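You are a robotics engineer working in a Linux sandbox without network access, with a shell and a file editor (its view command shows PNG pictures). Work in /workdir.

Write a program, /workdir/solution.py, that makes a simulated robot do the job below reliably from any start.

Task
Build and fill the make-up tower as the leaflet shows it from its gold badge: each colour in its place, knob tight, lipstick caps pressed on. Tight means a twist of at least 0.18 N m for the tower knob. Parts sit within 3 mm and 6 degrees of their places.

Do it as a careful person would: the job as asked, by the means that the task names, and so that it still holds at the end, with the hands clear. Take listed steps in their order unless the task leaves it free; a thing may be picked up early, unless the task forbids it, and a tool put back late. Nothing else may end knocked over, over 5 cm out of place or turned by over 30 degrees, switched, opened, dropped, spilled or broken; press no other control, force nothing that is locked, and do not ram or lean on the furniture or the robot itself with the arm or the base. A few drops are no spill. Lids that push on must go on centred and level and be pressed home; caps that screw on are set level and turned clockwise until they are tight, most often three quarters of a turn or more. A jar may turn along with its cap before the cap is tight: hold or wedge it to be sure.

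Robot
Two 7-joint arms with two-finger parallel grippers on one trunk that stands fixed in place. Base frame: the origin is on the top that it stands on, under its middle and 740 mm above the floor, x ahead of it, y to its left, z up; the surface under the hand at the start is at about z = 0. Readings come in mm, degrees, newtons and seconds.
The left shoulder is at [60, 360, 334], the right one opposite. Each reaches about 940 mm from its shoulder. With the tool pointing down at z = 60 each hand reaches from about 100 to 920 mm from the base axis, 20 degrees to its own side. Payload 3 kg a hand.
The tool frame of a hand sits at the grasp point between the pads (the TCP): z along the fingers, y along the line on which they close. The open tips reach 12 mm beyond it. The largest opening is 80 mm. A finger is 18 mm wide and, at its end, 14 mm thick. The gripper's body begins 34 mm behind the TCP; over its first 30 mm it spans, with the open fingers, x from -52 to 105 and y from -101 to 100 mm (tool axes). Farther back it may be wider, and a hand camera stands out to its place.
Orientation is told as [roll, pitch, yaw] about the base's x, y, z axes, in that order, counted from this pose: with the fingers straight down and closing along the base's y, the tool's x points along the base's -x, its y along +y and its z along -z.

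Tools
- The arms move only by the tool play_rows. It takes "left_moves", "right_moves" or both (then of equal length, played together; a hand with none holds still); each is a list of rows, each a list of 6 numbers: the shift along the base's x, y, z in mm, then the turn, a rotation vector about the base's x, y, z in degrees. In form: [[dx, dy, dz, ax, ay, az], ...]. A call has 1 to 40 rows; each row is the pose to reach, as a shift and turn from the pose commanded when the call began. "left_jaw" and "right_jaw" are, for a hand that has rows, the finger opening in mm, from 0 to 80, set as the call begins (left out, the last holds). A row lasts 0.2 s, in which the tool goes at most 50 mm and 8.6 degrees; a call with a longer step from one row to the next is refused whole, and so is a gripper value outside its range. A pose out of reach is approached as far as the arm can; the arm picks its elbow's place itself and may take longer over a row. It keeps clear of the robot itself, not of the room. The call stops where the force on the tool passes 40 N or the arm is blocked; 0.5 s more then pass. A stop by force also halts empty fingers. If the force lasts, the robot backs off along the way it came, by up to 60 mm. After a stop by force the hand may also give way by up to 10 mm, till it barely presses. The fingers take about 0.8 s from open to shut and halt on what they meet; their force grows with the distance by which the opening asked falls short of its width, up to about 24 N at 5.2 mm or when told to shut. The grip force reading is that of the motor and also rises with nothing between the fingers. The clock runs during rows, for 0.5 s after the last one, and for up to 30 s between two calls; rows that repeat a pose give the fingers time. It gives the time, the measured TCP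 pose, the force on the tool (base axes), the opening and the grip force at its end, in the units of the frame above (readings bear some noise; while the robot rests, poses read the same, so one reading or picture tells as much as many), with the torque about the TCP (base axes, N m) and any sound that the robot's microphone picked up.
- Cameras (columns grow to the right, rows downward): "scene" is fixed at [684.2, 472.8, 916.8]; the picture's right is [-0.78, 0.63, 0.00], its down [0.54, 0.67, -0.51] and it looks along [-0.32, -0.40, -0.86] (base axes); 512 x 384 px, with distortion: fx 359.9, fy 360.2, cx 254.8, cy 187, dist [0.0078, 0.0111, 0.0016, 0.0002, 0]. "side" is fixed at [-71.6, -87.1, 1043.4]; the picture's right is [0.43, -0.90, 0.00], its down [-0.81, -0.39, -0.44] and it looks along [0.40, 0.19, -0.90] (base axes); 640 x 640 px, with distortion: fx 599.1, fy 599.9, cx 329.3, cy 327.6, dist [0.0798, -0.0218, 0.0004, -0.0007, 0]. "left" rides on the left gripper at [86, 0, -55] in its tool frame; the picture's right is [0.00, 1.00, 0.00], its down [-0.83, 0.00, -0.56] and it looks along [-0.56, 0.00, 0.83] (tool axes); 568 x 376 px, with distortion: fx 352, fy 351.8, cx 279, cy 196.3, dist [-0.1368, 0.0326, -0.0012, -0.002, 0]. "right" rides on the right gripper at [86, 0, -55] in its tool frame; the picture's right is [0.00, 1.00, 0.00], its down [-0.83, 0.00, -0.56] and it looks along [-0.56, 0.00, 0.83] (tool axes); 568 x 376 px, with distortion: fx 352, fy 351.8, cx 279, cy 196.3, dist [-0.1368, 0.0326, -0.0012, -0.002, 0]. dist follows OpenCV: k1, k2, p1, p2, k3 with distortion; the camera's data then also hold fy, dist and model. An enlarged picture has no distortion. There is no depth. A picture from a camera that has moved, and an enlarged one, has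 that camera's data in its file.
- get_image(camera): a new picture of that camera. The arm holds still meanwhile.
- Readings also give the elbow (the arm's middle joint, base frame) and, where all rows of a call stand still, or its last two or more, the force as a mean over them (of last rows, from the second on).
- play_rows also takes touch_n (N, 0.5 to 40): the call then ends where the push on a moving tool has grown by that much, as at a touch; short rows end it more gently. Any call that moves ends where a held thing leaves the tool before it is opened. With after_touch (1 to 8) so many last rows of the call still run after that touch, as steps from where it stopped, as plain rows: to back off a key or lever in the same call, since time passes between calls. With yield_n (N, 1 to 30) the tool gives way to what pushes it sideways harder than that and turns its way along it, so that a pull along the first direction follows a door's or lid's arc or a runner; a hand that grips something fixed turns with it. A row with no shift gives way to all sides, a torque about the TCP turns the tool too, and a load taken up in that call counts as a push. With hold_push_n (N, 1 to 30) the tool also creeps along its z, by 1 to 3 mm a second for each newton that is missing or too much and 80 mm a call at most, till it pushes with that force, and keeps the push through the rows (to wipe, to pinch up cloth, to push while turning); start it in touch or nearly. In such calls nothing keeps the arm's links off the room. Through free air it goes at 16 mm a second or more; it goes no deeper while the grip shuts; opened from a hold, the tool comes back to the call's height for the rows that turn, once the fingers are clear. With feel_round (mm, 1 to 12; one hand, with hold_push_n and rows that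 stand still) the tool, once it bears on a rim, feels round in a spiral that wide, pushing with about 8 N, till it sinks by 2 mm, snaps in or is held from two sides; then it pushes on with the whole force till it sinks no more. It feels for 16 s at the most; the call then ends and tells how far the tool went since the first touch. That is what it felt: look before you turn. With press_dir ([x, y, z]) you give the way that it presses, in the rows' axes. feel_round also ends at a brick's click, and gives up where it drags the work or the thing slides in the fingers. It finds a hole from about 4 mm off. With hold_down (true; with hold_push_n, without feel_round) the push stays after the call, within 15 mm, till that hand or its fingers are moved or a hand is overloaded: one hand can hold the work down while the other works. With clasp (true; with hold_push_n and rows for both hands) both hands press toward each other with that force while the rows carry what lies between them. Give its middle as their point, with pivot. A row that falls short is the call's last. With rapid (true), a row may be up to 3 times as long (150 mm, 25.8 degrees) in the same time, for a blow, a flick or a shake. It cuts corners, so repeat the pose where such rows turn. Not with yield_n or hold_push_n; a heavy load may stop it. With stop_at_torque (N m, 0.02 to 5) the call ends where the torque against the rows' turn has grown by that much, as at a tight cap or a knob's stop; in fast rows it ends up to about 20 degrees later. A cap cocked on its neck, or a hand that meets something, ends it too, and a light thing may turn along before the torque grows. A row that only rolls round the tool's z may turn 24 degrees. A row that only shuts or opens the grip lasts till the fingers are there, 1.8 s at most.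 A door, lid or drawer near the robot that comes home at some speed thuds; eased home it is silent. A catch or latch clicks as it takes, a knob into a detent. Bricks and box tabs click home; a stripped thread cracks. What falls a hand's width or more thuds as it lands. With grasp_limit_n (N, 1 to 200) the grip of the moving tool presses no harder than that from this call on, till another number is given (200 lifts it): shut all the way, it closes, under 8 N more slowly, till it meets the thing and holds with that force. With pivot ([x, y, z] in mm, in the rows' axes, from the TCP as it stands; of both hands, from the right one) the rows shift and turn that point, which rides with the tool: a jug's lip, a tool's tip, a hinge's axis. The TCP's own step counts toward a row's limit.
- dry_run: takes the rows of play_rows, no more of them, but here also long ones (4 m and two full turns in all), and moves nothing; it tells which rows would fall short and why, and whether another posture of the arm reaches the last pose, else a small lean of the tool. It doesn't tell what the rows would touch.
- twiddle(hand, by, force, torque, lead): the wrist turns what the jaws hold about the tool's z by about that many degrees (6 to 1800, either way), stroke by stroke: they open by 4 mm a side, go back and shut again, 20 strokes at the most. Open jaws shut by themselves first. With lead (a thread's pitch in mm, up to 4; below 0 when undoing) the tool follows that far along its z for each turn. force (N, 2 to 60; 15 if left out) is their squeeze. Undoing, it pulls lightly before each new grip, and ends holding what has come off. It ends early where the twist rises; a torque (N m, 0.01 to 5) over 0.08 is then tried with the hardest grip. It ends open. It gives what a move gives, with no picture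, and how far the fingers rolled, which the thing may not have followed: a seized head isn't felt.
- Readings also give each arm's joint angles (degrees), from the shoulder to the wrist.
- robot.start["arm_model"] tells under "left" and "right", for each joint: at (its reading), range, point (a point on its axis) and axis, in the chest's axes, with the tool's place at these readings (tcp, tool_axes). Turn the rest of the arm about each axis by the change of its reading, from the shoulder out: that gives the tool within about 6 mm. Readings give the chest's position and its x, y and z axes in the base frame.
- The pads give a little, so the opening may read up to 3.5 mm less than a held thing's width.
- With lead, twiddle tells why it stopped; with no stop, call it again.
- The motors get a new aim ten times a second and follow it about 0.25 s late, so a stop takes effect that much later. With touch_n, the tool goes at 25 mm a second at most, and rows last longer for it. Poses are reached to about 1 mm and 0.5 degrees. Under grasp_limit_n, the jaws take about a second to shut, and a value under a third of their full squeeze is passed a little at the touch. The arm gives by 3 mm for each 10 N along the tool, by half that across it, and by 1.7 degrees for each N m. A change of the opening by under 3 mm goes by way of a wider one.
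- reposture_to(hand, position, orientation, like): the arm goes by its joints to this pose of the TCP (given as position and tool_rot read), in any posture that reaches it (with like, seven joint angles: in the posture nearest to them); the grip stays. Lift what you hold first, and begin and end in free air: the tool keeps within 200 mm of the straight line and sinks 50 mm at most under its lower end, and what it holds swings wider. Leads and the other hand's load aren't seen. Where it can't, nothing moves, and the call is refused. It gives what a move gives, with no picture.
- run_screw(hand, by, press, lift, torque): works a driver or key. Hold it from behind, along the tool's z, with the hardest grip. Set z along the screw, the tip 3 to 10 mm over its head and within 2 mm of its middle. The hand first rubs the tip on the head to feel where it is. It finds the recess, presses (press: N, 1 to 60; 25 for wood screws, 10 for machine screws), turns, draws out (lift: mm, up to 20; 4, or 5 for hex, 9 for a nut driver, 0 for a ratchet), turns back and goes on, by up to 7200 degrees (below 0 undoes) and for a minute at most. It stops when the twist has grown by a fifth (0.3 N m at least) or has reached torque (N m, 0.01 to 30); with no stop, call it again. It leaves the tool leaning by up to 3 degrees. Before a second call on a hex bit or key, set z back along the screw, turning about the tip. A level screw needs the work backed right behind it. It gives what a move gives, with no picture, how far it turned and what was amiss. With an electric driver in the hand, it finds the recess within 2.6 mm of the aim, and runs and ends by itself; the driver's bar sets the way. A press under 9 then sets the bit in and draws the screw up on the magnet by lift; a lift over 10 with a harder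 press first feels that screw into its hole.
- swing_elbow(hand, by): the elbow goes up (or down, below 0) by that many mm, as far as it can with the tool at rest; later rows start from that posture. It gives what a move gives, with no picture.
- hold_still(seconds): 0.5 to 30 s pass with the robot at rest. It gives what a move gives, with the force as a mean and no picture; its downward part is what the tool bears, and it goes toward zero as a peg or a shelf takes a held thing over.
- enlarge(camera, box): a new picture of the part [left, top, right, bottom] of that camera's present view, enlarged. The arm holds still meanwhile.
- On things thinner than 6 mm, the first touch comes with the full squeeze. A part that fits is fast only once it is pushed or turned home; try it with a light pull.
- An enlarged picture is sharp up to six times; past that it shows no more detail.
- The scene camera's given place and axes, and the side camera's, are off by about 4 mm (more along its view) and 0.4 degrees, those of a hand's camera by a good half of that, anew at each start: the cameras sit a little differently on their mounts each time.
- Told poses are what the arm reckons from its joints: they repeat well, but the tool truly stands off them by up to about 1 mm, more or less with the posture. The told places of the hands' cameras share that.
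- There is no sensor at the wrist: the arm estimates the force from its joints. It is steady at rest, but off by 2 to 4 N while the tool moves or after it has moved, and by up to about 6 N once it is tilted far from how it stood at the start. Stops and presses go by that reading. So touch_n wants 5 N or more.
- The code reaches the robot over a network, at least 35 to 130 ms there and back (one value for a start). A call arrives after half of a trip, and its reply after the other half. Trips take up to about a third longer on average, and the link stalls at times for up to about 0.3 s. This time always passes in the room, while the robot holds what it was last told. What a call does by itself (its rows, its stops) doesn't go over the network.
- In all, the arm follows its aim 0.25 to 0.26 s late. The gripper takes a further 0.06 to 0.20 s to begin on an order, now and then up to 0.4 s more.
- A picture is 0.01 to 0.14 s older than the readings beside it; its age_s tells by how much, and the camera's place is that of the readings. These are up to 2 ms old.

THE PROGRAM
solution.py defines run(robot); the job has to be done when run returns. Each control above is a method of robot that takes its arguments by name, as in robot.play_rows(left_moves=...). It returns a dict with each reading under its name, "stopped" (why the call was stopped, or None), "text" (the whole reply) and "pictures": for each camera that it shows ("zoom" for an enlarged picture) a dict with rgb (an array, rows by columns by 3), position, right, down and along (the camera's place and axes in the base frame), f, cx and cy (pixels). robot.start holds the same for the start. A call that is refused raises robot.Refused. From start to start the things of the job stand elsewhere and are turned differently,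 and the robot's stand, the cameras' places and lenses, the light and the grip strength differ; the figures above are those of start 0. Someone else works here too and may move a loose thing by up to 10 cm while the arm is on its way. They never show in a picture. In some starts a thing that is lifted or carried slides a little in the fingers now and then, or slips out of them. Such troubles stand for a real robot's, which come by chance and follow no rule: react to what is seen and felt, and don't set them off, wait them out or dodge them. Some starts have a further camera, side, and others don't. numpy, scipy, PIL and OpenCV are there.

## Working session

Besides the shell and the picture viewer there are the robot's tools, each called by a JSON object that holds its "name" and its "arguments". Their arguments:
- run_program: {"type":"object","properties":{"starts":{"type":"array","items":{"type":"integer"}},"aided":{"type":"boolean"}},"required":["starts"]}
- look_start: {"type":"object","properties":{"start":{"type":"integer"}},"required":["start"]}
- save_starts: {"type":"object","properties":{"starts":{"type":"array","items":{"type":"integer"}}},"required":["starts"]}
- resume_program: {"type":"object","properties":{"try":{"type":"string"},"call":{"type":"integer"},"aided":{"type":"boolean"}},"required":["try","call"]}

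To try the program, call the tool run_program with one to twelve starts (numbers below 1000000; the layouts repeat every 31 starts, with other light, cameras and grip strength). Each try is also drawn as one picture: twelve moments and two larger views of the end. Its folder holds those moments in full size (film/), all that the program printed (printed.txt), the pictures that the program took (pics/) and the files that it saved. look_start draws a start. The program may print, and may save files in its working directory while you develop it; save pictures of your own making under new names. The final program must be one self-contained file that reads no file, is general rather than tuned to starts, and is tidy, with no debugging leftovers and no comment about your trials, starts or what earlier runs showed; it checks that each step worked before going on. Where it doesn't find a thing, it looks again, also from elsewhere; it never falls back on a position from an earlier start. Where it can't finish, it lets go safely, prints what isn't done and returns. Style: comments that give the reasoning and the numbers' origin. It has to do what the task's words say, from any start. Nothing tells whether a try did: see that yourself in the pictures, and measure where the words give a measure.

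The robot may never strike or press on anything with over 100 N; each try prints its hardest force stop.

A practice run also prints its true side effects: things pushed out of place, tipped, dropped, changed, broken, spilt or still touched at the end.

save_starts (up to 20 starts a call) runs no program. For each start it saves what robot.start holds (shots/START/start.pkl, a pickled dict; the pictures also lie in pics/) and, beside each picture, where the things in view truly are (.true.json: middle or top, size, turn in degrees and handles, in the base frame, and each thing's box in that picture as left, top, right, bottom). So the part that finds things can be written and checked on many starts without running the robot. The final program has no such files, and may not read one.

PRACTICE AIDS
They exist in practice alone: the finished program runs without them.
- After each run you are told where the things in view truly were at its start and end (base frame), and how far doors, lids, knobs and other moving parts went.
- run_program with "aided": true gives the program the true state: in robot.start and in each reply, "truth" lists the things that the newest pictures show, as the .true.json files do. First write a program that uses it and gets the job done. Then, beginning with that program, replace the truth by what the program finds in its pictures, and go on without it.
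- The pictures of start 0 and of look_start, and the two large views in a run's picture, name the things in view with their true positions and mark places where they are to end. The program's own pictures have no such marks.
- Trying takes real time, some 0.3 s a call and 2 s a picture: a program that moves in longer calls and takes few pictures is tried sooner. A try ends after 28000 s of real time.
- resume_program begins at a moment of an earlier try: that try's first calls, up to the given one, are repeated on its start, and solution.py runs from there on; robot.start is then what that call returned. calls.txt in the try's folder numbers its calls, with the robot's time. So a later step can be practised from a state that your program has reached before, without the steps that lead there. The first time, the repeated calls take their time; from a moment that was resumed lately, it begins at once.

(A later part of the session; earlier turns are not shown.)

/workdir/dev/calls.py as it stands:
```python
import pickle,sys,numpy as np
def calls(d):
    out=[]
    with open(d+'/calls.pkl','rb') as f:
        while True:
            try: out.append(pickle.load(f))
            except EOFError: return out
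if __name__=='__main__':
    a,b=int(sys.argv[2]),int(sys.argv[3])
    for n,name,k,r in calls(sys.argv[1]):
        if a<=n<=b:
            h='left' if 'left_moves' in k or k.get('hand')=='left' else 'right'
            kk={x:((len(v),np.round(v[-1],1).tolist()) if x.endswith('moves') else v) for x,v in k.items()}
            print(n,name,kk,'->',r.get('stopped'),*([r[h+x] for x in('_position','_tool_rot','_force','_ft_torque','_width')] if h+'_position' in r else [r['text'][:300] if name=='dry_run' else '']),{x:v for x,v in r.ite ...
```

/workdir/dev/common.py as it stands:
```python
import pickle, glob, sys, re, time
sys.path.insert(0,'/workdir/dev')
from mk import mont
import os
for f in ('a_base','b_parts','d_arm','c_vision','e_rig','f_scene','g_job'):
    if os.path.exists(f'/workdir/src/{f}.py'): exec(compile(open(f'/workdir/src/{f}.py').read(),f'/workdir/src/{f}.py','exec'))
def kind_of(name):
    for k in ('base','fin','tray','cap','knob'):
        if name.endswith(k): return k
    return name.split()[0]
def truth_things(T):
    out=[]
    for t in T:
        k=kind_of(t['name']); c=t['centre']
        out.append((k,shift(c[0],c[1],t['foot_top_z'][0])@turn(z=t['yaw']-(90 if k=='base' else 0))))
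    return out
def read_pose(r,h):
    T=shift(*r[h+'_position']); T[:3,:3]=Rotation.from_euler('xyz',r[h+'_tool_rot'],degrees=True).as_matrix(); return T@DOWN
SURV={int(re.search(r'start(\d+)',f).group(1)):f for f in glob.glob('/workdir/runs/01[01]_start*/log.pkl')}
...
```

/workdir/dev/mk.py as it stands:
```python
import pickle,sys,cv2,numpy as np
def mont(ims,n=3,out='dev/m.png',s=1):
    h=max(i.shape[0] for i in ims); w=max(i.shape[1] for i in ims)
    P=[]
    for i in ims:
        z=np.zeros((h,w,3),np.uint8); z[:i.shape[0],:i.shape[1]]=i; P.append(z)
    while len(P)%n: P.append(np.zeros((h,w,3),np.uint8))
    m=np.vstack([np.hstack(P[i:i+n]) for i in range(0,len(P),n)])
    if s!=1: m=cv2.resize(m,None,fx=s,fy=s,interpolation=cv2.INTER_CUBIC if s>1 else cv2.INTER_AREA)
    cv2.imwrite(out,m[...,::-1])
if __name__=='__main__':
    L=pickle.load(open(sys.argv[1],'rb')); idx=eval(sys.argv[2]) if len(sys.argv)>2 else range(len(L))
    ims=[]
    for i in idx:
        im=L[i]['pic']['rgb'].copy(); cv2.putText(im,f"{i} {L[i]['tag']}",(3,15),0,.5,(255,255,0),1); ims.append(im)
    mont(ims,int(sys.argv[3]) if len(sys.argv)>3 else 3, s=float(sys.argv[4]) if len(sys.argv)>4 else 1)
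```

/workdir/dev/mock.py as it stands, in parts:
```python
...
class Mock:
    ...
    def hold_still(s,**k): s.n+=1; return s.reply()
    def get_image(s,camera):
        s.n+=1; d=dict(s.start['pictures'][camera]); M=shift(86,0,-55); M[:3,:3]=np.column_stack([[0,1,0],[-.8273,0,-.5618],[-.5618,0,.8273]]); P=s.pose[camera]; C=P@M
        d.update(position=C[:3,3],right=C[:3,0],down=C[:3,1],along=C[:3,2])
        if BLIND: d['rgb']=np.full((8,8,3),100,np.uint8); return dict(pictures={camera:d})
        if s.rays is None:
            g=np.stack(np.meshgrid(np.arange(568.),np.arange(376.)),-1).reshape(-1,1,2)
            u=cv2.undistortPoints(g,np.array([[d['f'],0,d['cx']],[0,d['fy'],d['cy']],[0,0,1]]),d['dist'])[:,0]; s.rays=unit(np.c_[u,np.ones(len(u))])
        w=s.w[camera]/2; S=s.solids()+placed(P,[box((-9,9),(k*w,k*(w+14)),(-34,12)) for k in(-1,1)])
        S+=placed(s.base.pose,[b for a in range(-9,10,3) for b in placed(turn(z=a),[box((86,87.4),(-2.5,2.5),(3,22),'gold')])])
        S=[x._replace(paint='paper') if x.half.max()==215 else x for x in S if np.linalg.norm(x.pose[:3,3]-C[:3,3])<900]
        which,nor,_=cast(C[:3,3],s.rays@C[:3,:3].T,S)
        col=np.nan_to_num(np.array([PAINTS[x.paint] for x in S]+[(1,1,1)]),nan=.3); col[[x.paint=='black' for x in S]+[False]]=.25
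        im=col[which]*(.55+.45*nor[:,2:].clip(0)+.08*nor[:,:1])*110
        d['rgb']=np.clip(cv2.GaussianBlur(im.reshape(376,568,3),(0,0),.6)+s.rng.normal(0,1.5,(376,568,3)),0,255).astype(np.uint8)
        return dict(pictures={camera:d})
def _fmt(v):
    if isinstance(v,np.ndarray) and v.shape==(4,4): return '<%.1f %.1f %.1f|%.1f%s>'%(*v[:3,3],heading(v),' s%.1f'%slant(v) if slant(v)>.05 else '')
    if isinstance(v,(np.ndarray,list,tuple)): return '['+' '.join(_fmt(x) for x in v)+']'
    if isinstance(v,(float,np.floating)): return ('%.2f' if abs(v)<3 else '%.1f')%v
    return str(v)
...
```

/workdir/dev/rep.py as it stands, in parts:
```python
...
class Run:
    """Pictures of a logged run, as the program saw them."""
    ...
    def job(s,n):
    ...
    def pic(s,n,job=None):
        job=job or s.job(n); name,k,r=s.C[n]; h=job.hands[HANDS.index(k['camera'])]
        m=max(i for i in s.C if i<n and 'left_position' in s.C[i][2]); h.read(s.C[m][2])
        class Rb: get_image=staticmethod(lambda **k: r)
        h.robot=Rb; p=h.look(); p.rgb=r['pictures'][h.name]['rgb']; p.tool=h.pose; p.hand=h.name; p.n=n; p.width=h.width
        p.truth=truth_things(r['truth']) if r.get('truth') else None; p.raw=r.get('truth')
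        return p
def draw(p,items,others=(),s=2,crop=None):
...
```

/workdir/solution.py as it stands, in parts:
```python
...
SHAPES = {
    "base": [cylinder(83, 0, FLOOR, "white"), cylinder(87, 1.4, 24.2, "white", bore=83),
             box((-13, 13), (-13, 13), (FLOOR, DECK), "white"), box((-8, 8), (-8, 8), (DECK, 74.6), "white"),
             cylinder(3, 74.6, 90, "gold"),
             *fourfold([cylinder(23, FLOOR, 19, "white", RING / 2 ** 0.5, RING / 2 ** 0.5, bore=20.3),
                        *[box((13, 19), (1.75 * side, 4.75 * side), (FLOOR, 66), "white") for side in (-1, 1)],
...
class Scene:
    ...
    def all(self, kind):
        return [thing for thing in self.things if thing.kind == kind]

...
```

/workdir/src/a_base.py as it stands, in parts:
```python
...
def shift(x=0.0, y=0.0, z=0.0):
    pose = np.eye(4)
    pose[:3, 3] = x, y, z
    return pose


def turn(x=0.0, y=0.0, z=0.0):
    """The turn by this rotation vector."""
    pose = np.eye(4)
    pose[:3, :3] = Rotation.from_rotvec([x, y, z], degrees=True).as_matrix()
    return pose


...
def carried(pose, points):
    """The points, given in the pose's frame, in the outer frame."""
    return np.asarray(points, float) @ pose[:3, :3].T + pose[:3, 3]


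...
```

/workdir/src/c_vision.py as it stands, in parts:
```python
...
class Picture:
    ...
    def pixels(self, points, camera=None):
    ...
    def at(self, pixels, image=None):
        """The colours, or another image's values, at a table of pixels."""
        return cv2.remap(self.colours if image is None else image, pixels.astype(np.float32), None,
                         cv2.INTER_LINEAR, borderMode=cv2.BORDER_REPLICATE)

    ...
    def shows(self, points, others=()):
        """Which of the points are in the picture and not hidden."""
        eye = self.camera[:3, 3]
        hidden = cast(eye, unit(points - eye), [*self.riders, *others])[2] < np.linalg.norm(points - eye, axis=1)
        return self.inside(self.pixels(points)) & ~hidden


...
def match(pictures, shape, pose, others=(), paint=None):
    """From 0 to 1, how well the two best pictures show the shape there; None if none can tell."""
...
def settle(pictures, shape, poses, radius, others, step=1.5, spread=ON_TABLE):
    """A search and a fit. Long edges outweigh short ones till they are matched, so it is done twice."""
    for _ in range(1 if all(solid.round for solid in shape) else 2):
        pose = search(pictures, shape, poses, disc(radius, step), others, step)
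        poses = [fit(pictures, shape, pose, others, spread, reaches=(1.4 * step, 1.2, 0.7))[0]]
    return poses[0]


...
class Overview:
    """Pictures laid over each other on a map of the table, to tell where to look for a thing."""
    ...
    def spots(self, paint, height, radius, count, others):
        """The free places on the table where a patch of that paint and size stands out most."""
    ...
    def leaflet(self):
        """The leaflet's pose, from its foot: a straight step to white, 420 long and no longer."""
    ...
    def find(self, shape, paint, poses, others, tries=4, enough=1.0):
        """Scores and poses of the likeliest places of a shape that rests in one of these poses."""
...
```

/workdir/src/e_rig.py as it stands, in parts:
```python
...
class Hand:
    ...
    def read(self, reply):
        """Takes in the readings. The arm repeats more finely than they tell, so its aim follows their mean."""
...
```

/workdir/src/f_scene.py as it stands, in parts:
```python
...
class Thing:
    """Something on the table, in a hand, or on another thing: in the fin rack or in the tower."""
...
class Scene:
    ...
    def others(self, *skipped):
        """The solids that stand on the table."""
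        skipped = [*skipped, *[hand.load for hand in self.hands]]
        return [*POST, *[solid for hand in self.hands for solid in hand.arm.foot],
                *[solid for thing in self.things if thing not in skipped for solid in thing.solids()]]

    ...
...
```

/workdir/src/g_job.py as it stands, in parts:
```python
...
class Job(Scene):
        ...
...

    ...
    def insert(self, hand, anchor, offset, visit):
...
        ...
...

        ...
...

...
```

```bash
                shown = view.shows(points, others + placed(pose, base.shape))
                if unit(view.camera[:3, 3] - points[0]) @ (pose @ turn(z=90 * k))[:3, 0] > 0.2 and shown.mean() > 0.4:
                    scores[k] = max(scores[k], likeness(view.at(view.pixels(points[shown])[None]), "gold").mean())
            note("badge", pose, scores, match(pictures, shape, pose, others))
            # The badge shows as 0.7 or more, the bare rim as next to nothing.
            if scores.max() > 0.35 + np.sort(scores)[-2]:
                self.move(base, pose @ turn(z=90 * scores.argmax()))
                return
        raise Trouble("the badge wasn't found")

    def find_missing(self, pictures):
        overview = Overview(pictures)
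        for kind, (count, paint, period, least) in SOUGHT.items():
            if len(self.all(kind)) == count:
                continue
            shape = FULL_RACK if kind == "fin rack" else SHAPES[kind]
            poses = [turn(z=yaw) for yaw in range(0, period or 1, 4)]
            found = overview.find(shape, paint, poses, self.others(), 8 if paint in ("gold", "black") else 3)
            note(kind, found[:count + 1 - len(self.all(kind))])
            found = [(score - 0.15 * sum(t.kind == kind and apart(t.pose, pose) < 8 for t in self.doubted), pose)
                     for score, pose in found]
            for score, pose in sorted(found, key=lambda item: -item[0]):
                known = self.all(kind)
                if score > least and len(known) < count and all(apart(pose, thing.pose) > 15 for thing in known):
                    self.things.append(Thing(kind, pose))
                    if kind == "fin rack":
                        self.things += [Thing("fin", pose @ slot, self.things[-1]) for slot in IN_RACK]

    def look_for(self, kind, near=None):
        """Looks till one more thing of this kind is known."""
        known = len(self.all(kind))
        for pictures in self.ever_wider(near):
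            self.find_missing(pictures)
            if len(self.all(kind)) > known:
                return
        raise Trouble(f"the {NAMES.get(kind, kind)} wasn't found")

    def find_again(self, lost):
        """Finds a thing that isn't where it was. The tower and the fin rack move with all that is on them."""
        root = lost.root()
        if root.kind in ("base", "fin rack"):
            parts = [thing for thing in self.things if thing.root() is root]
            shape = [solid for part in parts for solid in placed(inverse(root.pose), part.solids())]
            others = self.others(*parts)
            for pictures in self.ever_wider(root.pose):
                pictures, pose = nearest(pictures, root.pose, 3), root.pose
                # It may have gone 100 mm. What shows of it changes on the way, hence the steps.
                for radius, step, yaws in ((115, 5, range(-40, 41, 10)), (30, 3, range(-45, 46, 5))):
                    pose = search(pictures, shape, [pose @ turn(z=yaw) for yaw in yaws], disc(radius, step), others, step)
                pose = settle(pictures, shape, [pose], 6, others)
                score = match(pictures, shape, pose, others) or 0
                note("again", root.kind, difference(root.pose, pose), score)
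                if score > SOUGHT[root.kind].least:
                    self.move(root, pose)
                    break
            else:
                raise Trouble(f"the {root.kind} wasn't found again")
            if root is self.base:
                return self.find_badge()
            if (match(pictures, lost.shape, lost.pose, self.others(lost), "fin") or 0) > SOUGHT["fin"].least:
                return None
        self.things.remove(lost)
        self.doubted.append(lost)
        return self.look_for(lost.kind, lost.pose)

    def locate(self, thing, pictures, radius):
        """The thing's pose near the known one, and how well the newest picture shows it there."""
        shape, others = self.outfit(thing)
        # The arm's own error in height, up to 1 mm, would shift what it sees aslant; so the height is fitted too.
        pose = settle(pictures, shape, [thing.pose], radius, others, 1.5, (10, 10, 0.6, 0, 0, 5))
        score = match(pictures[-1:], shape, pose, others, SOUGHT[thing.kind].paint) or 0
        note("locate", thing.kind, difference(thing.pose, pose), score)
        pose[2, 3] = thing.pose[2, 3]
        return pose, score

    def confirm(self, thing, pictures, radius):
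        """Brings the pose of a thing, or of the tower that it is part of, up to date."""
        pose, score = self.locate(thing, pictures, radius)
        if score < SOUGHT[thing.kind].least:
            raise Lost(thing)
        self.move(thing, pose)

    def move(self, thing, pose):
        """A fin has play in the rack; all else moves with what it is on, and what is on it."""
        change = pose @ inverse(thing.pose)
        for part in [thing] if thing.kind == "fin" else [t for t in self.things if t.root() is thing.root()]:
            part.pose = change @ part.pose
EOF
cat > src/g_job.py <<'EOF'


# ---------------------------------------------------------------- building the tower

# The leaflet's steps in their order. Angles count anticlockwise from the badge, as seen from above.
Seat = namedtuple("Seat", "kind anchor offset")
THREAD = 4.0  # so far over the tray the knob rests on its stud before it is turned
STEPS = [*[Seat("fin", "base", turn(z=angle) @ shift(FIN_MIDDLE, 0, FLOOR)) for angle in (0, 90, 180, 270)],
         *[Seat(colour, "base", turn(z=angle) @ shift(RING, 0, FLOOR))
           for colour, angle in zip(POTS, (45, 225, 135, 315))],
         Seat("tray", "base", shift(z=DECK)), Seat("knob", "tray", shift(z=6 + THREAD)),
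         *[Seat(colour, "tray", turn(z=angle) @ shift(SOCKET, 0, 6))
           for colour, angle in zip(LIPSTICKS, (90, 180, 270, 0))],
         *[Seat("cap", "tray", turn(z=angle) @ shift(SOCKET, 0, 6 + 34)) for angle in (90, 180, 270, 0)]]


def grip(height, lean, x=0.0, yaw=0.0):
    """The tool pose that has the middle of the pads at this height of a thing."""
    return tool_pose((x, 0, height), yaw, lean) @ shift(z=-PAD)


LEANS = (0, 15, -15, 30, -30, 45, -45, 60)
# The grips on a thing, its width between the pads, the number of turns that leave it the same, how far
# over its seat it first meets the tower, and by how much the camera may misjudge its place in the fingers.
Handling = namedtuple("Handling", "grips width turns entry doubt")
HANDLING = {
    "fin": Handling([grip(40, lean) for lean in LEANS], 3, 2, 54, 1.8),
    # Held by a socket and sticking out sideways, the tray leaves half of the camera's view free.
    "tray": Handling([grip(16 + 0.1 * abs(lean), lean, SOCKET, yaw) for lean in LEANS for yaw in (90, 270)],
                     27.8, 4, 20, 0.8),
    "knob": Handling([grip(27, lean) for lean in LEANS], 26, 24, 10, 1.5),
    "cap": Handling([grip(23, lean) for lean in LEANS], 20.6, 24, 30, 2.4),
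    **{colour: Handling([grip(29, lean) for lean in (*LEANS, 22, -22)], 39.2, 24, 5, 2.6) for colour in POTS},
    **{colour: Handling([grip(29, lean) for lean in LEANS], 20, 24, 16, 2.6) for colour in LIPSTICKS},
}
# One way to be at a thing: `place` is the turn of the thing that the grip counts from, `way` the way out.
Visit = namedtuple("Visit", "cost hand grip way opening place")
UP = np.array([0.0, 0.0, 1.0])
TOUCH = 7.0  # N; the force reading wanders by up to 4 N while the arm moves
HOME = 2.0  # a part that stops within this of its seat is in it; the lowest rim is 5 high
TIGHT = 0.18  # N m


class Job(Scene):

    # ------------------------------------------------------------ choosing grips

    def visits(self, hand, thing, pose, grips, picking):
        """For each grip, the best way to be at the thing, which has this pose, or None."""
        handling = HANDLING[thing.kind]
        places = np.array([turn(z=360 * k / handling.turns) for k in range(handling.turns)])
        tools = (pose @ places)[None] @ np.array(grips)[:, None]
        best = [None] * len(grips)
        for margin, slanted in ((14, False), (14, True), (8, False), (8, True)) if picking else ((4, False),):
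            wanted = [k for k, visit in enumerate(best) if visit is None or visit.cost > 3]
            flat = tools[wanted].reshape(-1, 4, 4)
            ways = -flat[:, :3, 2] if slanted else np.tile(UP, (len(flat), 1))
            # From straight above, a steeply leaning hand would have the thing behind its own fingers.
            sensible = (ways[:, 2] > 0.45) & (ways[:, 2] < 0.99 if slanted else flat[:, 2, 0] < 0.6 + (not picking))
            if not sensible.any():
                continue
            costs = np.full(len(flat), np.inf)
            costs[sensible] = self.costs(hand, flat[sensible], ways[sensible], handling.width + margin, thing)
            costs += 0.3 * slanted + picking * (14 - margin) / 6
            costs += Rotation.from_matrix(flat[:, :3, :3] @ DOWN[:3, :3]).magnitude() / 9
            for row, k in enumerate(wanted):
                n = row * len(places) + costs.reshape(-1, len(places))[row].argmin()
                if costs[n] < (best[k].cost if best[k] else np.inf):
                    best[k] = Visit(costs[n], hand, grips[k], ways[n], handling.width + margin, places[n % len(places)])
        return best

    def visit_with_load(self, hand, pose):
        return self.visits(hand, hand.load, pose, [inverse(hand.held)], False)[0]

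    def fetch(self, kind, seat):
        """Picks up a thing of this kind; if it can be, with a grip that also serves at the seat."""
        if not (things := [thing for thing in self.all(kind) if thing.root() is not self.base]):
            self.look_for(kind)
            return self.fetch(kind, seat)
        options = []
        for hand in self.hands:
            grips = HANDLING[kind].grips
            ends = self.visits(hand, things[0], seat, grips, False)
            for thing in things:
                for start, end in zip(self.visits(hand, thing, thing.pose, grips, True), ends):
                    if start and (end or kind != "fin"):  # a fin can't be stood on the table on the way
                        cost = start.cost + min(end.cost if end else np.inf, 12) + slant(start.grip @ DOWN) / 15
                        options.append((cost, thing, start, end))
        if not options:
            raise Trouble("no grip was found")
        _, thing, start, end = min(options, key=lambda option: option[0])
        note("plan", kind, start.hand.name, thing.pose, slant(start.grip @ DOWN), start.cost, end and end.cost, start.opening, start.way)
        if end:
            tool = seat @ end.place @ end.grip
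            self.way_to(end.hand, shift(z=HOVER) @ tool, [tool])
        self.pick(thing, start)
        return start.hand

    # ------------------------------------------------------------ taking, holding and letting go

    def pick(self, thing, visit):
        hand, width = visit.hand, HANDLING[thing.kind].width

        def tool(height=0.0):
            return shift(*height * visit.way) @ thing.pose @ visit.place @ visit.grip

        # A fin shows little edge-on, so the first look at it is from beside.
        self.go(hand, tool(HOVER) @ shift(y=35 * (thing.kind == "fin")), [tool(HOVER / 2), tool()])
        pictures = [hand.look()]
        self.confirm(thing, pictures, 12)
        hand.line(tool(52), jaw=visit.opening)
        pictures.append(hand.look())
        self.confirm(thing, pictures, 2)
        touched = hand.line(tool(), step=5, touch_n=TOUCH + 1)
        if not touched:
            hand.jaws(0)
        note("grasp", touched, hand.width, difference(tool(), hand.pose), hand.force)
        # The pads give, so that the opening reads up to 3.5 less than the width.
        if touched or not max(EMPTY, width - 3.5) < hand.width < width + 1.5:
            hand.jaws(visit.opening)
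            hand.line(tool(HOVER), step=15)
            raise Lost(thing)
        # The pads have put it in their middle.
        held = inverse(hand.aim) @ thing.pose @ visit.place
        held[1, 3] -= (held @ visit.grip)[1, 3]
        hand.load, hand.held, thing.on = thing, held, None
        hand.line(shift(*HOVER * visit.way) @ hand.aim, step=20)

    def see_load(self, hand):
        """A picture, which also tells whether the load has slid down or swung round in the fingers."""
        picture, load, others = hand.look(), hand.load, self.others()
        bare, pads = picture.without(len(load.shape)), hand.pose @ shift(z=PAD)
        loose = 3 if load.kind == "tray" else 0.4  # all but the tray lie flat or lengthwise against the pads
        swung = [changed(load.pose, pads, (0, 0, 0, 0, angle, 0)) for angle in range(-36, 37, 4)]
        seen = []
        for pose in (load.pose, search([bare], load.shape, swung, np.outer(np.arange(-18, 6), UP), others, 1.5)):
            pose = fit([bare], load.shape, pose, others, (1, 0.3, 1.5, loose, 2.5, loose), pads, (2, 1.2, 0.7))[0]
            seen.append((match([bare], load.shape, pose, others) or 0, pose))
        score, pose = seen[int(seen[1][0] > seen[0][0] + 0.08)]
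        change = difference(load.pose, pose)
        moved = max(np.linalg.norm(change[:3]), np.linalg.norm(change[3:]) / 1.5) > HANDLING[load.kind].doubt
        note("SLID" if moved and score > 0.2 else "in hand", difference(hand.held, inverse(hand.pose) @ pose), seen[0][0], seen[1][0], hand.width)
        if moved and score > 0.2:
            hand.held, load.pose = inverse(hand.pose) @ pose, pose
            picture.riders = bare.riders + load.solids()
        return picture

    def release(self, hand, opening):
        thing, hand.load = hand.load, None
        hand.jaws(opening)
        hand.line(shift(z=HOVER) @ hand.aim, step=15)
        return thing

    def set_aside(self, hand):
        """Stands the load on a free place that both hands reach, to take it anew."""
        spots = np.array([(x, y, 10) for x in range(250, 560, 20) for y in range(-400, 401, 20)], float)
        room = clearance(spots[:, None], np.zeros(1), self.others(), 130)
        for spot in spots[np.argsort(np.hypot(spots[:, 0] - 400, spots[:, 1]) / 8 - room)[:12]]:
            if visit := self.visit_with_load(hand, shift(*spot[:2])):
                pose = shift(*spot[:2]) @ visit.place
                self.go(hand, shift(z=50) @ pose @ visit.grip, [pose @ visit.grip])
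                self.see_load(hand)
                hand.line(shift(z=-3) @ pose @ inverse(hand.held), step=3, touch_n=TOUCH)
                self.release(hand, visit.opening + 8).pose = pose
                return
        raise Trouble("there is no place to put it down")

    # ------------------------------------------------------------ fitting

    def insert(self, hand, anchor, offset, visit):
        """Lowers the load into its seat, and tells whether it got there."""
        kind, entry = hand.load.kind, HANDLING[hand.load.kind].entry

        def tool(height, out=0.0):
            return anchor.pose @ offset @ shift(out, 0, height) @ visit.place @ inverse(hand.held)

        def height():
            return hand.pose[2, 3] - tool(0)[2, 3]

        # A fin has 1 mm to spare at each end. It passes the post's top a little outward, and then leans
        # on the post to pass the rim, which it meets 13.5 over its seat.
        out = 2.5 * (kind == "fin" and anchor is self.base)
        stages = [(entry + 3, out), (19, out), (16, -1), (8, -0.7)] if out else []
        self.go(hand, tool(entry + 50), [tool(0)])
        pictures = [self.see_load(hand)]
        self.confirm(anchor, pictures, 12)
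        hand.line(tool(entry + 22, out))
        pictures.append(self.see_load(hand))
        self.confirm(anchor, pictures, 2)
        rows = [tool(*stage) for stage in stages or [(entry + 3, 0)]] + [tool(-2.5)]
        touched = hand.line(*rows, step=3, touch_n=TOUCH)
        note("down", bool(touched), difference(tool(0), hand.pose), hand.force, hand.heard)
        self.see_load(hand)
        for _ in range(3):
            before = height()
            if before < HOME:
                break
            felt = hand.play([hand.aim] * 5, hold_push_n=9, feel_round=3, press_dir=list(-UP))
            note("FELT", felt, difference(tool(0), hand.pose), hand.force, hand.heard)
            self.see_load(hand)
            if before - height() < 1.5:
                # No deeper but held on all sides, it is home, and has slid less than the camera could tell.
                if "two sides" in (felt or "") and height() < 3.8:
                    return True
                break
        if kind == "cap" and height() < HOME:
            hand.play([hand.aim] * 6, hold_push_n=14, press_dir=list(-UP))  # it snaps on at about 5 N
            note("pressed", difference(tool(0), hand.pose), hand.force, hand.heard)
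        if abs(height()) < HOME:
            return True
        hand.line(shift(z=entry + 25 - height()) @ hand.aim, step=8)
        return False

    def sits(self, thing, hand):
        """Whether a thing that was just let go shows in its seat, from here or else from round the tower."""
        for picture in itertools.chain([hand.look()], itertools.islice(self.views_round(thing.pose, 260), 2)):
            if thing.kind != "tray":
                self.confirm(thing.on, [picture], 4)
            pose, score = self.locate(thing, [picture], 2)
            if score > 0.6 * SOUGHT[thing.kind].least and apart(pose, thing.pose) < 3:
                thing.pose = pose
                return True
        return False

    def install(self, seat):
        anchor, = self.all(seat.anchor)
        hand = next((hand for hand in self.hands if hand.load), None) or self.fetch(seat.kind, anchor.pose @ seat.offset)
        for _ in range(3):
            visit = self.visit_with_load(hand, anchor.pose @ seat.offset)
            if visit and self.insert(hand, anchor, seat.offset, visit):
                thing = self.release(hand, visit.opening)
                thing.pose, thing.on = anchor.pose @ seat.offset, anchor
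                if not self.sits(thing, hand):
                    note("UNSEEN")
                return True
        note("ASIDE")
        self.set_aside(hand)
        return False

    # ------------------------------------------------------------ tightening the knob

    def stroke(self, knob):
        """The hand, and the yaws from and to which it can turn the knob clockwise in one grip."""
        yaws, best = np.arange(360, -361, -15), (0, None, 0, 0)
        tools = np.array([shift(*knob.pose[:3, 3]) @ grip(26, 0, 0, yaw) for yaw in yaws])
        for hand in self.hands:
            free = self.costs(hand, tools, np.tile(UP, (len(tools), 1)), 38, knob) < 6
            rolls = hand.arm.solve(tools, hand.arm.seeds(tools))[0][:, 6]
            first = 0
            for k, yaw in enumerate(yaws):
                if not free[k] or not free[k - 1] or abs(rolls[k] - rolls[k - 1]) > 90:
                    first = k
                elif yaws[first] - yaw > best[0]:
                    best = yaws[first] - yaw, hand, yaws[first], yaw
        if best[0] < 75:
            raise Trouble("no hand can turn the knob")
        return best[1:]

    def tighten(self, knob):
        """Turns the knob stroke by stroke till it bears twice the twist that is asked for, or the pads slip."""
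        hand, first, last = self.stroke(knob)
        note("stroke", hand.name, first, last)

        def tool(yaw):  # the hand follows the thread's pitch of about 1 mm
            return shift(*knob.pose[:3, 3] + UP * (yaw - first) / 360) @ grip(26, 0, 0, yaw)

        def roll(start, end, step):
            return [tool(yaw) for yaw in np.linspace(start, end, int(abs(end - start) / step) + 2)]

        self.go(hand, shift(z=60) @ tool(first), [*roll(first, last, 8), tool(first)])
        pictures = [hand.look()]
        self.confirm(knob.on, pictures, 12)
        hand.line(shift(z=30) @ tool(first), jaw=38)
        self.confirm(knob.on, pictures + [hand.look()], 2)
        missed = hand.line(tool(first), step=5, touch_n=TOUCH + 1)
        twist, end = 0.0, last + 30  # the last 30 degrees are kept for the final twist
        for _ in range(0, 12 * 360, first - end):  # it takes about six turns
            if not missed:
                hand.jaws(0)
            if missed or not 22.5 < hand.width < 27.5:
                self.release(hand, 38)
                raise Lost(knob)
            stopped = hand.play(roll(first, end, 15), stop_at_torque=0.22)
            yaw = end + (heading(hand.aim @ DOWN) - end + 20) % 360 - 20
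            note("turned", first - yaw, stopped, hand.force, hand.torque, hand.heard)
            if stopped:
                stopped = hand.play(roll(yaw, yaw - 30, 2), stop_at_torque=2.2 * TIGHT)
                yaw += (heading(hand.aim @ DOWN) - yaw + 180) % 360 - 180
                twist = hand.torque[2]
                hand.jaws(38)
                # The torque reading has an offset, which shows once the fingers are open.
                twist = 2.2 * TIGHT if stopped and "torque" in stopped else twist - hand.torque[2]
                note("twist", twist, stopped, yaw, hand.heard)
                if twist > 1.5 * TIGHT:
                    break
            hand.jaws(38)
            hand.play(roll(yaw, first, 22))
        hand.line(shift(z=45) @ hand.aim, step=15)
        picture = hand.look()
        self.confirm(knob.on, [picture], 4)
        knob.pose = knob.on.pose @ shift(z=6)
        seen = fit([picture], knob.shape, shift(z=THREAD / 2) @ knob.pose, self.others(knob), (0.1, 0.1, 3, 0, 0, 0))[0]
        note("knob height", difference(knob.pose, seen))
        if twist <= 1.5 * TIGHT:
            raise Trouble("the knob doesn't get tight")
        return True

    # ------------------------------------------------------------ the whole job

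    def persist(self, step, *arguments):
        """Repeats a step till it has worked. A refused way costs no motion, so it counts for little."""
        patience, lost, reason = 7.0, None, "it doesn't go in"
        while patience > 0:
            try:
                if lost:
                    lost, thing = None, lost
                    self.find_again(thing)
                if step(*arguments):
                    return
                patience -= 1
            except Trouble as trouble:
                note("TROUBLE", repr(trouble))
                patience -= 0.2 if isinstance(trouble, OutOfReach) else 1
                lost, reason = getattr(trouble, "thing", None), str(trouble)
        raise Trouble(reason)

    def build(self, steps):
        """Works through the steps, and takes each off the list when it is done."""
        if not self.base:
            self.survey()
        while steps:
            self.persist(self.install, steps[0])
            if steps[0].kind == "knob":
                self.persist(self.tighten, *self.all("knob"))
            steps.pop(0)
            note("DONE", len(STEPS) - len(steps))

    def withdraw(self):
        for hand in self.hands:
            if hand.load:
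                self.set_aside(hand)
            self.park(hand)


def run(robot):
    job, steps = Job(robot), list(STEPS)
    try:
        job.build(steps)
    except Trouble as trouble:
        print(f"Stopped: {trouble}. Not done:", ", ".join(NAMES.get(seat.kind, seat.kind) for seat in steps))
    else:
        print("The tower is built and filled.")
    job.withdraw()
EOF
rm src/f_job.py
python3 - <<'EOF'
def sub(f,a,b):
    s=open(f).read(); assert a in s,(f,a); open(f,'w').write(s.replace(a,b))
sub('src/a_base.py','''from scipy.ndimage import map_coordinates
from scipy.optimize import least_squares
''','')
sub('src/a_base.py','''whoever catches it tries again or gives up."""
''','''whoever catches it tries again or gives up."""


class OutOfReach(Trouble):
    """A way was turned down before the arm moved."""


class Lost(Trouble):
    """A thing is no longer where it was."""

    def __init__(self, thing):
        super().__init__(f"the {NAMES.get(thing.kind, thing.kind)} isn't where it was")
        self.thing = thing
''')
sub('src/b_parts.py','''FLOOR, DECK =''','''NAMES = {**{colour: colour + " pot" for colour in POTS}, **{colour: colour + " lipstick" for colour in LIPSTICKS}}
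FLOOR, DECK =''')
sub('src/b_parts.py','''[cylinder(19, 0, 21, "white"), cylinder(19.6, 21, 33, colour, fillet=1.5)]''','''[cylinder(18.8, 3, 23, "white"), cylinder(19.6, 23, 33, colour, fillet=1.5)]''')
sub('src/b_parts.py','''[cylinder(19, 0, 21, "white"), cylinder(19.6, 21, 32.9,''','''[cylinder(18.8, 3, 23, "white"), cylinder(19.6, 23, 32.9,''')
sub('src/c_vision.py','''    def pixels(self, points, camera=None):''','''    def without(self, count):
        """The same picture, with the last so many riders no longer taken to hide anything."""
        bare = copy(self)
        bare.riders = self.riders[:-count]
        return bare

    def pixels(self, points, camera=None):''')
sub('src/c_vision.py','''def search(pictures, shape, poses, radius, others=(), step=2.5):
    """Of the poses, each tried in steps within a radius, the one that fits the pictures best."""
    line = np.arange(-(radius // step), radius // step + 1) * step
    shifts = np.array([(x, y) for x in line for y in line if np.hypot(x, y) <= radius])
''','''def disc(radius, step):
    line = np.arange(-(radius // step), radius // step + 1) * step
    return np.array([(x, y, 0) for x in line for y in line if np.hypot(x, y) <= radius])


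def search(pictures, shape, poses, shifts, others, step):
    """Of the poses, each tried with all the shifts, which lie a step apart, the one that fits best."""
''')
sub('src/c_vision.py','''trials[:, :2, 3] += shifts @ turn(z=heading(pose))[:2, :2].T''','''trials[:, :3, 3] += carried(turn(z=heading(pose)), shifts)''')
sub('src/c_vision.py','''search(pictures, shape, poses, radius, others, step)
        poses''','''search(pictures, shape, poses, disc(radius, step), others, step)
        poses''')
sub('src/e_rig.py','''            tool, bare = picture.camera @ inverse(CAMERA), copy(picture)
            bare.riders = []
''','''            tool, bare = picture.camera @ inverse(CAMERA), picture.without(len(picture.riders))
''')
sub('src/e_rig.py','''        return Picture(data, grey, self.pose @ CAMERA @ self.mount, placed(self.pose, fingers))''','''        riders = placed(self.pose, fingers) + (self.load.solids() if self.load else [])
        return Picture(data, grey, self.pose @ CAMERA @ self.mount, riders)''')
sub('src/e_rig.py','''        if self.load:
            self.load.pose = self.pose @ self.held

    def rows''','''        self.heard = reply.get("heard")
        if self.load and self.width < EMPTY:
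            dropped, self.load = self.load, None
            dropped.pose = self.pose @ self.held
            note("DROPPED", dropped.kind, dropped.pose, reply["stopped"], self.heard)
            raise Lost(dropped)
        if self.load:
            self.load.pose = self.pose @ self.held

    def rows''')
sub('src/e_rig.py','''TABLE = box''','''EMPTY = 1.2  # a smaller opening holds nothing: a fin, the thinnest thing, reads 2.4
TABLE = box''')
sub('dev/build.py',"'f_job']","'f_scene','g_job']")
sub('dev/common.py',"'f_job')","'f_scene','g_job')")
open('dev/common.py','a').write('def note(*a): pass\n')
s=open('dev/harness.py').read()
a=s.index('def snapshot'); 
s=s[:a]+'''def snapshot(job,tag):
    d=dict(n=_P.n,start={k:v for k,v in _P.start.items() if k not in('pictures','text','truth')},done=len(STEPS)-len(_STEPS),
           things=[dict(kind=t.kind,pose=t.pose,on=job.things.index(t.on) if t.on else None) for t in job.things],
           hands=[{k:((job.things.index(v) if v else None) if k=='load' else v) for k,v in vars(h).items() if k not in('robot','arm','resting')} for h in job.hands])
    _pk.dump(d,open(f'state_{_P.n:04d}_{tag}.pkl','wb'))
def restore(path):
    import base64; d=_pk.loads(base64.b64decode(path)); _P.start=d['start']; _P.n=d['n']
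    job=Job(_P); job.things=[Thing(t['kind'],t['pose']) for t in d['things']]
    for x,t in zip(job.things,d['things']): x.on=None if t['on'] is None else job.things[t['on']]
    job.base=job.all('base')[0]; del _STEPS[:d['done']]
    for h,v in zip(job.hands,d['hands']):
        vars(h).update(v); h.load=job.things[h.load] if h.load is not None else None
    return job
RESUME=None
_STEPS=list(STEPS)
def main(job):
    try: job.build(_STEPS)
    except Trouble as t: print('Stopped:',t,len(_STEPS)); note('STOPPED',t)
    job.withdraw()
_pers=Job.persist; _again=Scene.find_again
def _persist(self,step,*a):
    snapshot(self,step.__name__+'_'+a[0].kind); return _pers(self,step,*a)
def _find_again(self,lost):
    snapshot(self,'lost%d'%self.things.index(lost)); return _again(self,lost)
Job.persist=_persist; Scene.find_again=_find_again
def run(robot):
    global _P
    _P=Proxy(robot)
    job=restore(RESUME) if RESUME else Job(_P)
    try: main(job)
    except Exception:
        import traceback; note(traceback.format_exc()); print(traceback.format_exc().splitlines()[-1][:100])
    note('END real',round(_tm.time()-_P.t0),'in calls',round(_P.spent),'sim',_P.simt,'cpu',round(_tm.process_time()))
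'''
open('dev/harness.py','w').write(s)
sub('dev/rep.py','''        for t in d['things']:
            x=Thing(t['kind'],t['pose']); vars(x).update(t); job.things.append(x)
''','''        job.things=[Thing(t['kind'],t['pose']) for t in d['things']]
        for x,t in zip(job.things,d['things']): x.on=job.all('base')[0] if t.get('seated') else None if t.get('on') is None else job.things[t['on']]
''')
sub('dev/mock.py',"try: job.build(); res='ok'","try: job.build(list(STEPS)); job.withdraw(); res='ok'")
sub('dev/mock.py',"r=dict(stopped=stopped,text='',time=s.t)","r=dict(stopped=stopped,text='',time=s.t,heard=None)")
sub('dev/mock.py',"tray=70,knob=76,","tray=70,knob=80,")
open('dev/blind.py','w').write('''def _survey():
    job.things=[Thing(t.kind,t.pose.copy()) for t in R.things]; job.base=job.all('base')[0]
    for f in job.all('fin'): f.on=job.all('fin rack')[0]
def _locate(thing,pictures,radius): return thing.pose,1
job.survey=_survey; job.locate=_locate; job.see_load=lambda hand:None
common.fit=lambda p,s,pose,*a,**k:(pose,None)
''')
EOF
cat dev/t1.py | head -60; OMP_NUM_THREADS=1 python3 dev/mock.py '[1]' blind
```

```text
runs/018_start2 [(409, 'snap'), (447, 'snap')]
runs/016_start2 []
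runs/014_start1 []
runs/014_start2 []
runs/013_start4 []
runs/017_start2 []
runs/012_start1 []
runs/014_start4 []
runs/015_start2 []
runs/013_start2 []
runs/013_start1 []
from common import *
def fingers(tool,opening):
    return placed(tool,[b for s in (-1,1) for b in (box((-10.5,10.5),(s*(opening/2-1.5),s*(opening/2+16)),(-7,13.5)),box((-12,12),(s*(opening/2+2),s*(opening/2+28)),(-40,-5)))])
def tool_of(d):
    C=shift(*d['position']); C[:3,:3]=np.column_stack([d['right'],d['down'],d['along']])
    M=shift(86,0,-55); M[:3,:3]=np.column_stack([[0,1,0],[-.8273,0,-.5618],[-.5618,0,.8273]])
    return C@inverse(M)
def load(s):
    L=pickle.load(open(SURV[s],'rb')); P=[]
    for h in HANDS:
        LL=[l for l in L if l['hand']==h]; g=np.median([table_grey(l['pic']['rgb']) for l in LL],0)
        for l in LL:
            p=Picture(l['pic'],g*(table_grey(l['pic']['rgb'])/g).mean(),np.eye(4),fingers(tool_of(l['pic']),80)); p.rgb=l['pic']['rgb']; p.hand=h
            P.append(p)
    return P,truth_things(L[0]['truth'])

def draw(p,items,others=(),s=1):
    im=cv2.resize(np.clip(p.rgb*1.3,0,255).astype(np.uint8),None,fx=s,fy=s,interpolation=cv2.INTER_CUBIC)
    for shape,pose in items:
        if not p.inside(p.pixels(pose[:3,3]),-300): continue
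        o=Outline(p,shape,pose,list(others))
        for u,v in (p.pixels(carried(pose,o.points))+.5)*s-.5: 
            if 0<=u<im.shape[1]-1 and 0<=v<im.shape[0]-1: im[int(round(v)),int(round(u))]=(0,255,0)
    im[cv2.resize(cv2.morphologyEx(p.cover([]),cv2.MORPH_GRADIENT,np.ones((2,2))),None,fx=s,fy=s)>.5]=(255,0,0)
    return im
def feet(s):
    st=pickle.load(open(f'/workdir/shots/{s%31}/start.pkl','rb'))
    return POST+[x for h in HANDS for x in Arm(st['arm_model'][h],shift(*st['chest position'])).foot]
if __name__=='__main__':
    ims=[]
    for s in eval(sys.argv[1]):
        P,T=load(s); O=Overview(P); t0=time.time(); others=feet(s); items=[]; print('==',s,end=' ')
        lf=O.leaflet(); lf2=fit(P,SHAPES['leaflet'],lf,reaches=(8,4,2),spread=(20,20,0,0,5,10))[0]
        0 and print('== start',s,'leaflet',np.round(lf[:2,3]),round(heading(lf)),np.round(difference(lf,lf2),1),round(match(P,SHAPES['leaflet'],lf2),2),round(time.time()-t0,1))
        others+=placed(lf,[box((0,300),(-225,225),(0,11))])+[x._replace(paint=None) for x in placed(lf2,SHAPES['leaflet'])]; items.append((SHAPES['leaflet'],lf2))
        finset=SHAPES['fin rack']+[x for k in (-1.5,-.5,.5,1.5) for x in placed(shift(0,34*k,4),SHAPES['fin'])]
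        for kind,paint,yaws,tries in [('base','white',[0],3),('tray','white',range(0,90,4),4),('fins','fin',range(0,180,4),2),('wooden rack','wood',range(0,180,5),3)]+[(c,c,[0],3) for c in POTS[1:]+LIPSTICKS[::-1]]+[('knob','gold',[0],7),('cap','gold',[0],7),('black','black',[0],8)]:
            t=time.time(); shape=finset if kind=='fins' else SHAPES[kind][:2] if kind=='base' else SHAPES[kind]
            F=O.find(shape,paint,[turn(z=y) for y in yaws],others,tries,.3 if len(yaws)>1 else 1)
            tr=[p for k,p in T if k==kind]
            if kind=='fins': tr=[np.mean([p for k,p in T if k=='fin'],0)]
            def err(p):
                if not tr: return ''
                q=min(tr,key=lambda q:apart(p,q))
                return '(%.1f'%apart(p,q)+(' %.1f)'%((heading(p)-heading(q)+45)%90-45) if len(yaws)>1 else ')') if apart(p,q)<15 else ''
            print(f'|{kind}',*[f'{sc:.2f}{err(p)}' for sc,p in F[:5 if kind=='cap' else 2]],end='\n' if kind in('wooden rack','purple','black') else ' ')
            if kind=='base':
                for h in HANDS:
                    PP=[p for p in P if p.hand==h]; _,m=fit(nearest(PP,F[0][1],5),SHAPES['base'],tr[0],others,spread=(.5,.5,0,0,0,.5),camera_spread=(2,2,2,.22,.22,.22))
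                    for p in PP: p.camera=p.told@m
                O=Overview(P)
            for f in F[:4 if kind=='cap' else 1]: others+=placed(f[1],SHAPES['base'] if kind=='base' else shape); items.append((shape,f[1]))
        print('time',round(time.time()-t0))
        ims+=[draw(P[i],items) for i in (1,2,5)]
    mont(ims,3)
1 ok calls 460 sim 624 cpu 45 ['285 dry left [350.   0. 110.] [  44.   10.    7.  145.   -3.   25. -247.]', '288 dry right [350.   0. 110.] [ 58.  10.  -7. 145.   3.  25. 154.]', '289 dry left [350.   0. 110.] [  42.   10.    8.  145.   -4.   25. -261.]']
```

```bash
cd /workdir; python3 - <<'EOF'
def sub(f,a,b):
    s=open(f).read(); assert a in s,(f,a); open(f,'w').write(s.replace(a,b))
sub('src/g_job.py',"[*roll(first, last, 8), tool(first)])","roll(first, last, 8))")
EOF
cat > dev/t1.py <<'EOF'
# survey offline: python3 dev/t1.py RUN...
import sys; sys.path.insert(0,'/workdir/dev')
from rep import *
import common
from mock import _fmt
ims=[]
for run in sys.argv[1:]:
    R=Run(run); job=R.job(1); ns=[n for n,(name,k,r) in R.C.items() if name=='get_image'][:10]
    P=[R.pic(n,job) for n in ns]; job.things=[]; O=Overview(P); job.things=[Thing('leaflet',O.leaflet())]
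    f=O.find(SHAPES["base"][:2],"white",[np.eye(4)],job.others(),3); job.base=Thing('base',f[0][1]); job.things.append(job.base)
    out=[]; common.note=lambda k,F: out.append(k+' '+' '.join('%.2f'%s for s,p in F)); job.find_missing(P); print(run,' | '.join(out)); print([_fmt(t.pose) for t in job.all('wooden rack')])
    ims+=[draw(P[i],[(t.shape,t.pose) for t in job.things],s=1) for i in (6,7,8)]+[np.dstack([cv2.resize(O.table*200,(568,376))]*3)]
mont(ims,2)
EOF
(OMP_NUM_THREADS=1 python3 dev/mock.py '[4]' > /tmp/m4.out 2>&1 &) ; OMP_NUM_THREADS=1 python3 dev/t1.py 014_start2
```

```text
014_start2 tray 0.54 0.01 | fin rack 0.67 0.02 | wooden rack 0.23 0.18 | yellow 0.93 0.11 | green 0.82 | blue 0.93 0.02 | red 0.62 0.22 | orange 0.56 0.06 | pink 0.57 0.57 | purple 0.24 0.24 | knob 0.77 0.32 | cap 0.88 0.85 0.83 0.65 0.26 | black 0.77 0.44
['<-129.5 -267.7 0.0|90.0>']
```

View /workdir/dev/m.png

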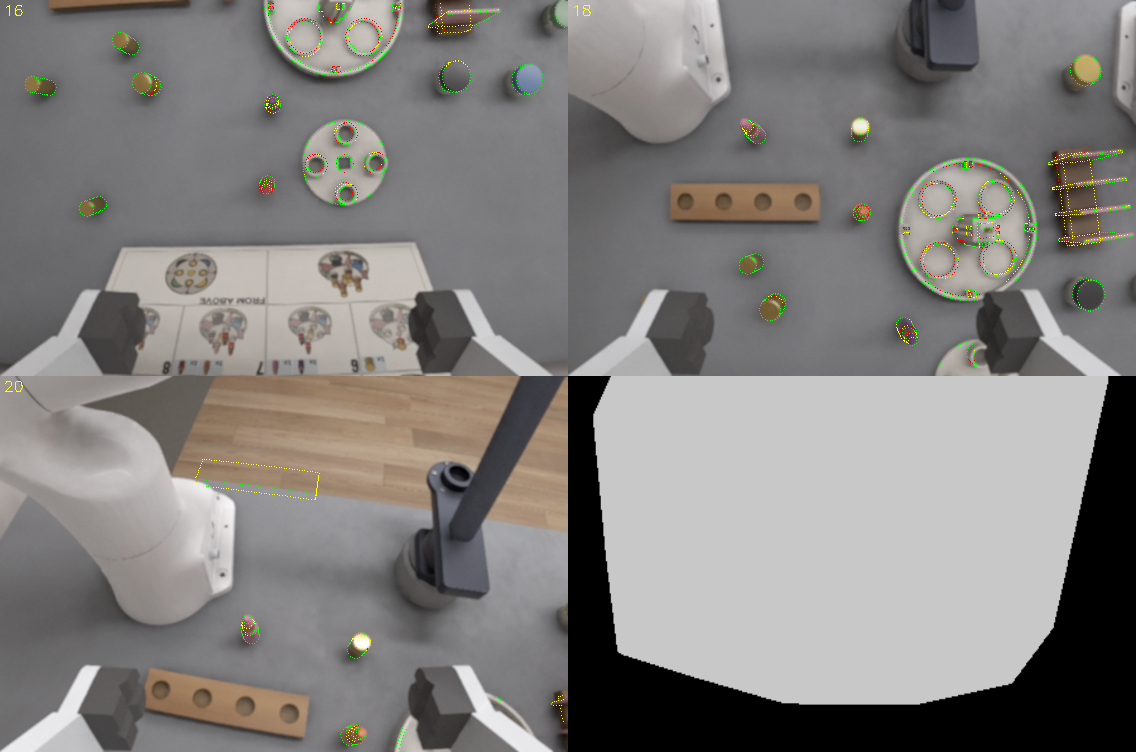

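```bash
cd /workdir; cat /tmp/m4.out; cat > dev/t12.py <<'EOF'
import sys; sys.path.insert(0,'/workdir/dev')
from rep import *
from mock import _fmt
for run in ('014_start2','014_start1','014_start4'):
    R=Run(run); job=R.job(1); ns=[n for n,(name,k,r) in R.C.items() if name=='get_image'][:10]
    P=[R.pic(n,job) for n in ns]; O=Overview(P); oth=job.others(*job.all('wooden rack'),*job.all('cap'),*job.all('knob'))
    sh=SHAPES['wooden rack']
    print(run,[_fmt(t.pose) for t in job.all('wooden rack')],'spots97',O.spots('wood',10,97,4,oth).tolist(),'spots40',O.spots('wood',10,40,4,oth).tolist())
    F=O.find(sh,'wood',[turn(z=y) for y in range(0,180,4)],oth,4); print(_fmt(F))
    if run=='014_start2':
        q=settle(P[7:8],sh,[shift(220,-240)@turn(z=y) for y in range(60,120,3)],30,oth,2.5); print(_fmt(q),match(P,sh,q,oth),match(P,sh,q,oth,'wood'))
        for p in P[5:]:
            x=carried(q,[[0,16,15],[0,-16,15],[50,16,15]])
            if p.shows(x).all(): print(p.at(p.pixels(x)[None]).mean(1))
EOF
OMP_NUM_THREADS=1 python3 dev/t12.py
```

```text
014_start2 ['<-214.7 -212.1 0.0|89.7>'] spots97 [[4.0, 708.0], [-180.0, 216.0], [-180.0, -220.0], [212.0, -240.0]] spots40 [[212.0, -292.0], [-156.0, -260.0], [-152.0, -156.0], [-160.0, 180.0]]
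[[0.93 <210.1 -240.7 0.0|90.0>] [0.23 <-129.5 -267.7 0.0|90.0>] [0.18 <-129.0 189.8 0.0|89.9>] [0.16 <-1.4 664.7 0.0|-0.0>]]
<209.7 -240.3 0.0|90.0> 0.9592304235836797 0.9592304235836797
[[1.53136   1.2162582 0.9305918]]
[[1.3518671  0.99892443 0.66437584]]
[[1.3862162 1.0415174 0.7232974]]
[[1.4546732 1.1252314 0.8216112]]
014_start1 ['<260.2 -240.5 0.0|89.8>'] spots97 [[4.0, 704.0], [260.0, -240.0], [-72.0, -544.0], [-180.0, -212.0]] spots40 [[260.0, -292.0], [228.0, 680.0], [-48.0, 736.0], [392.0, 660.0]]
[[0.97 <258.9 -240.5 0.0|89.8>] [0.54 <-93.2 -476.2 0.0|89.9>] [0.15 <61.0 664.0 0.0|-0.2>] [0.08 <-141.7 13.8 0.0|143.0>]]
014_start4 ['<260.1 -240.1 0.0|89.9>'] spots97 [[4.0, 700.0], [256.0, -240.0], [-180.0, -212.0], [308.0, 160.0]] spots40 [[-148.0, -260.0], [232.0, 680.0], [92.0, 700.0], [-180.0, 40.0]]
[[0.97 <259.4 -240.5 0.0|90.0>] [0.16 <60.2 663.6 0.0|0.1>] [0.05 <-147.3 -196.3 0.0|31.2>]]
```

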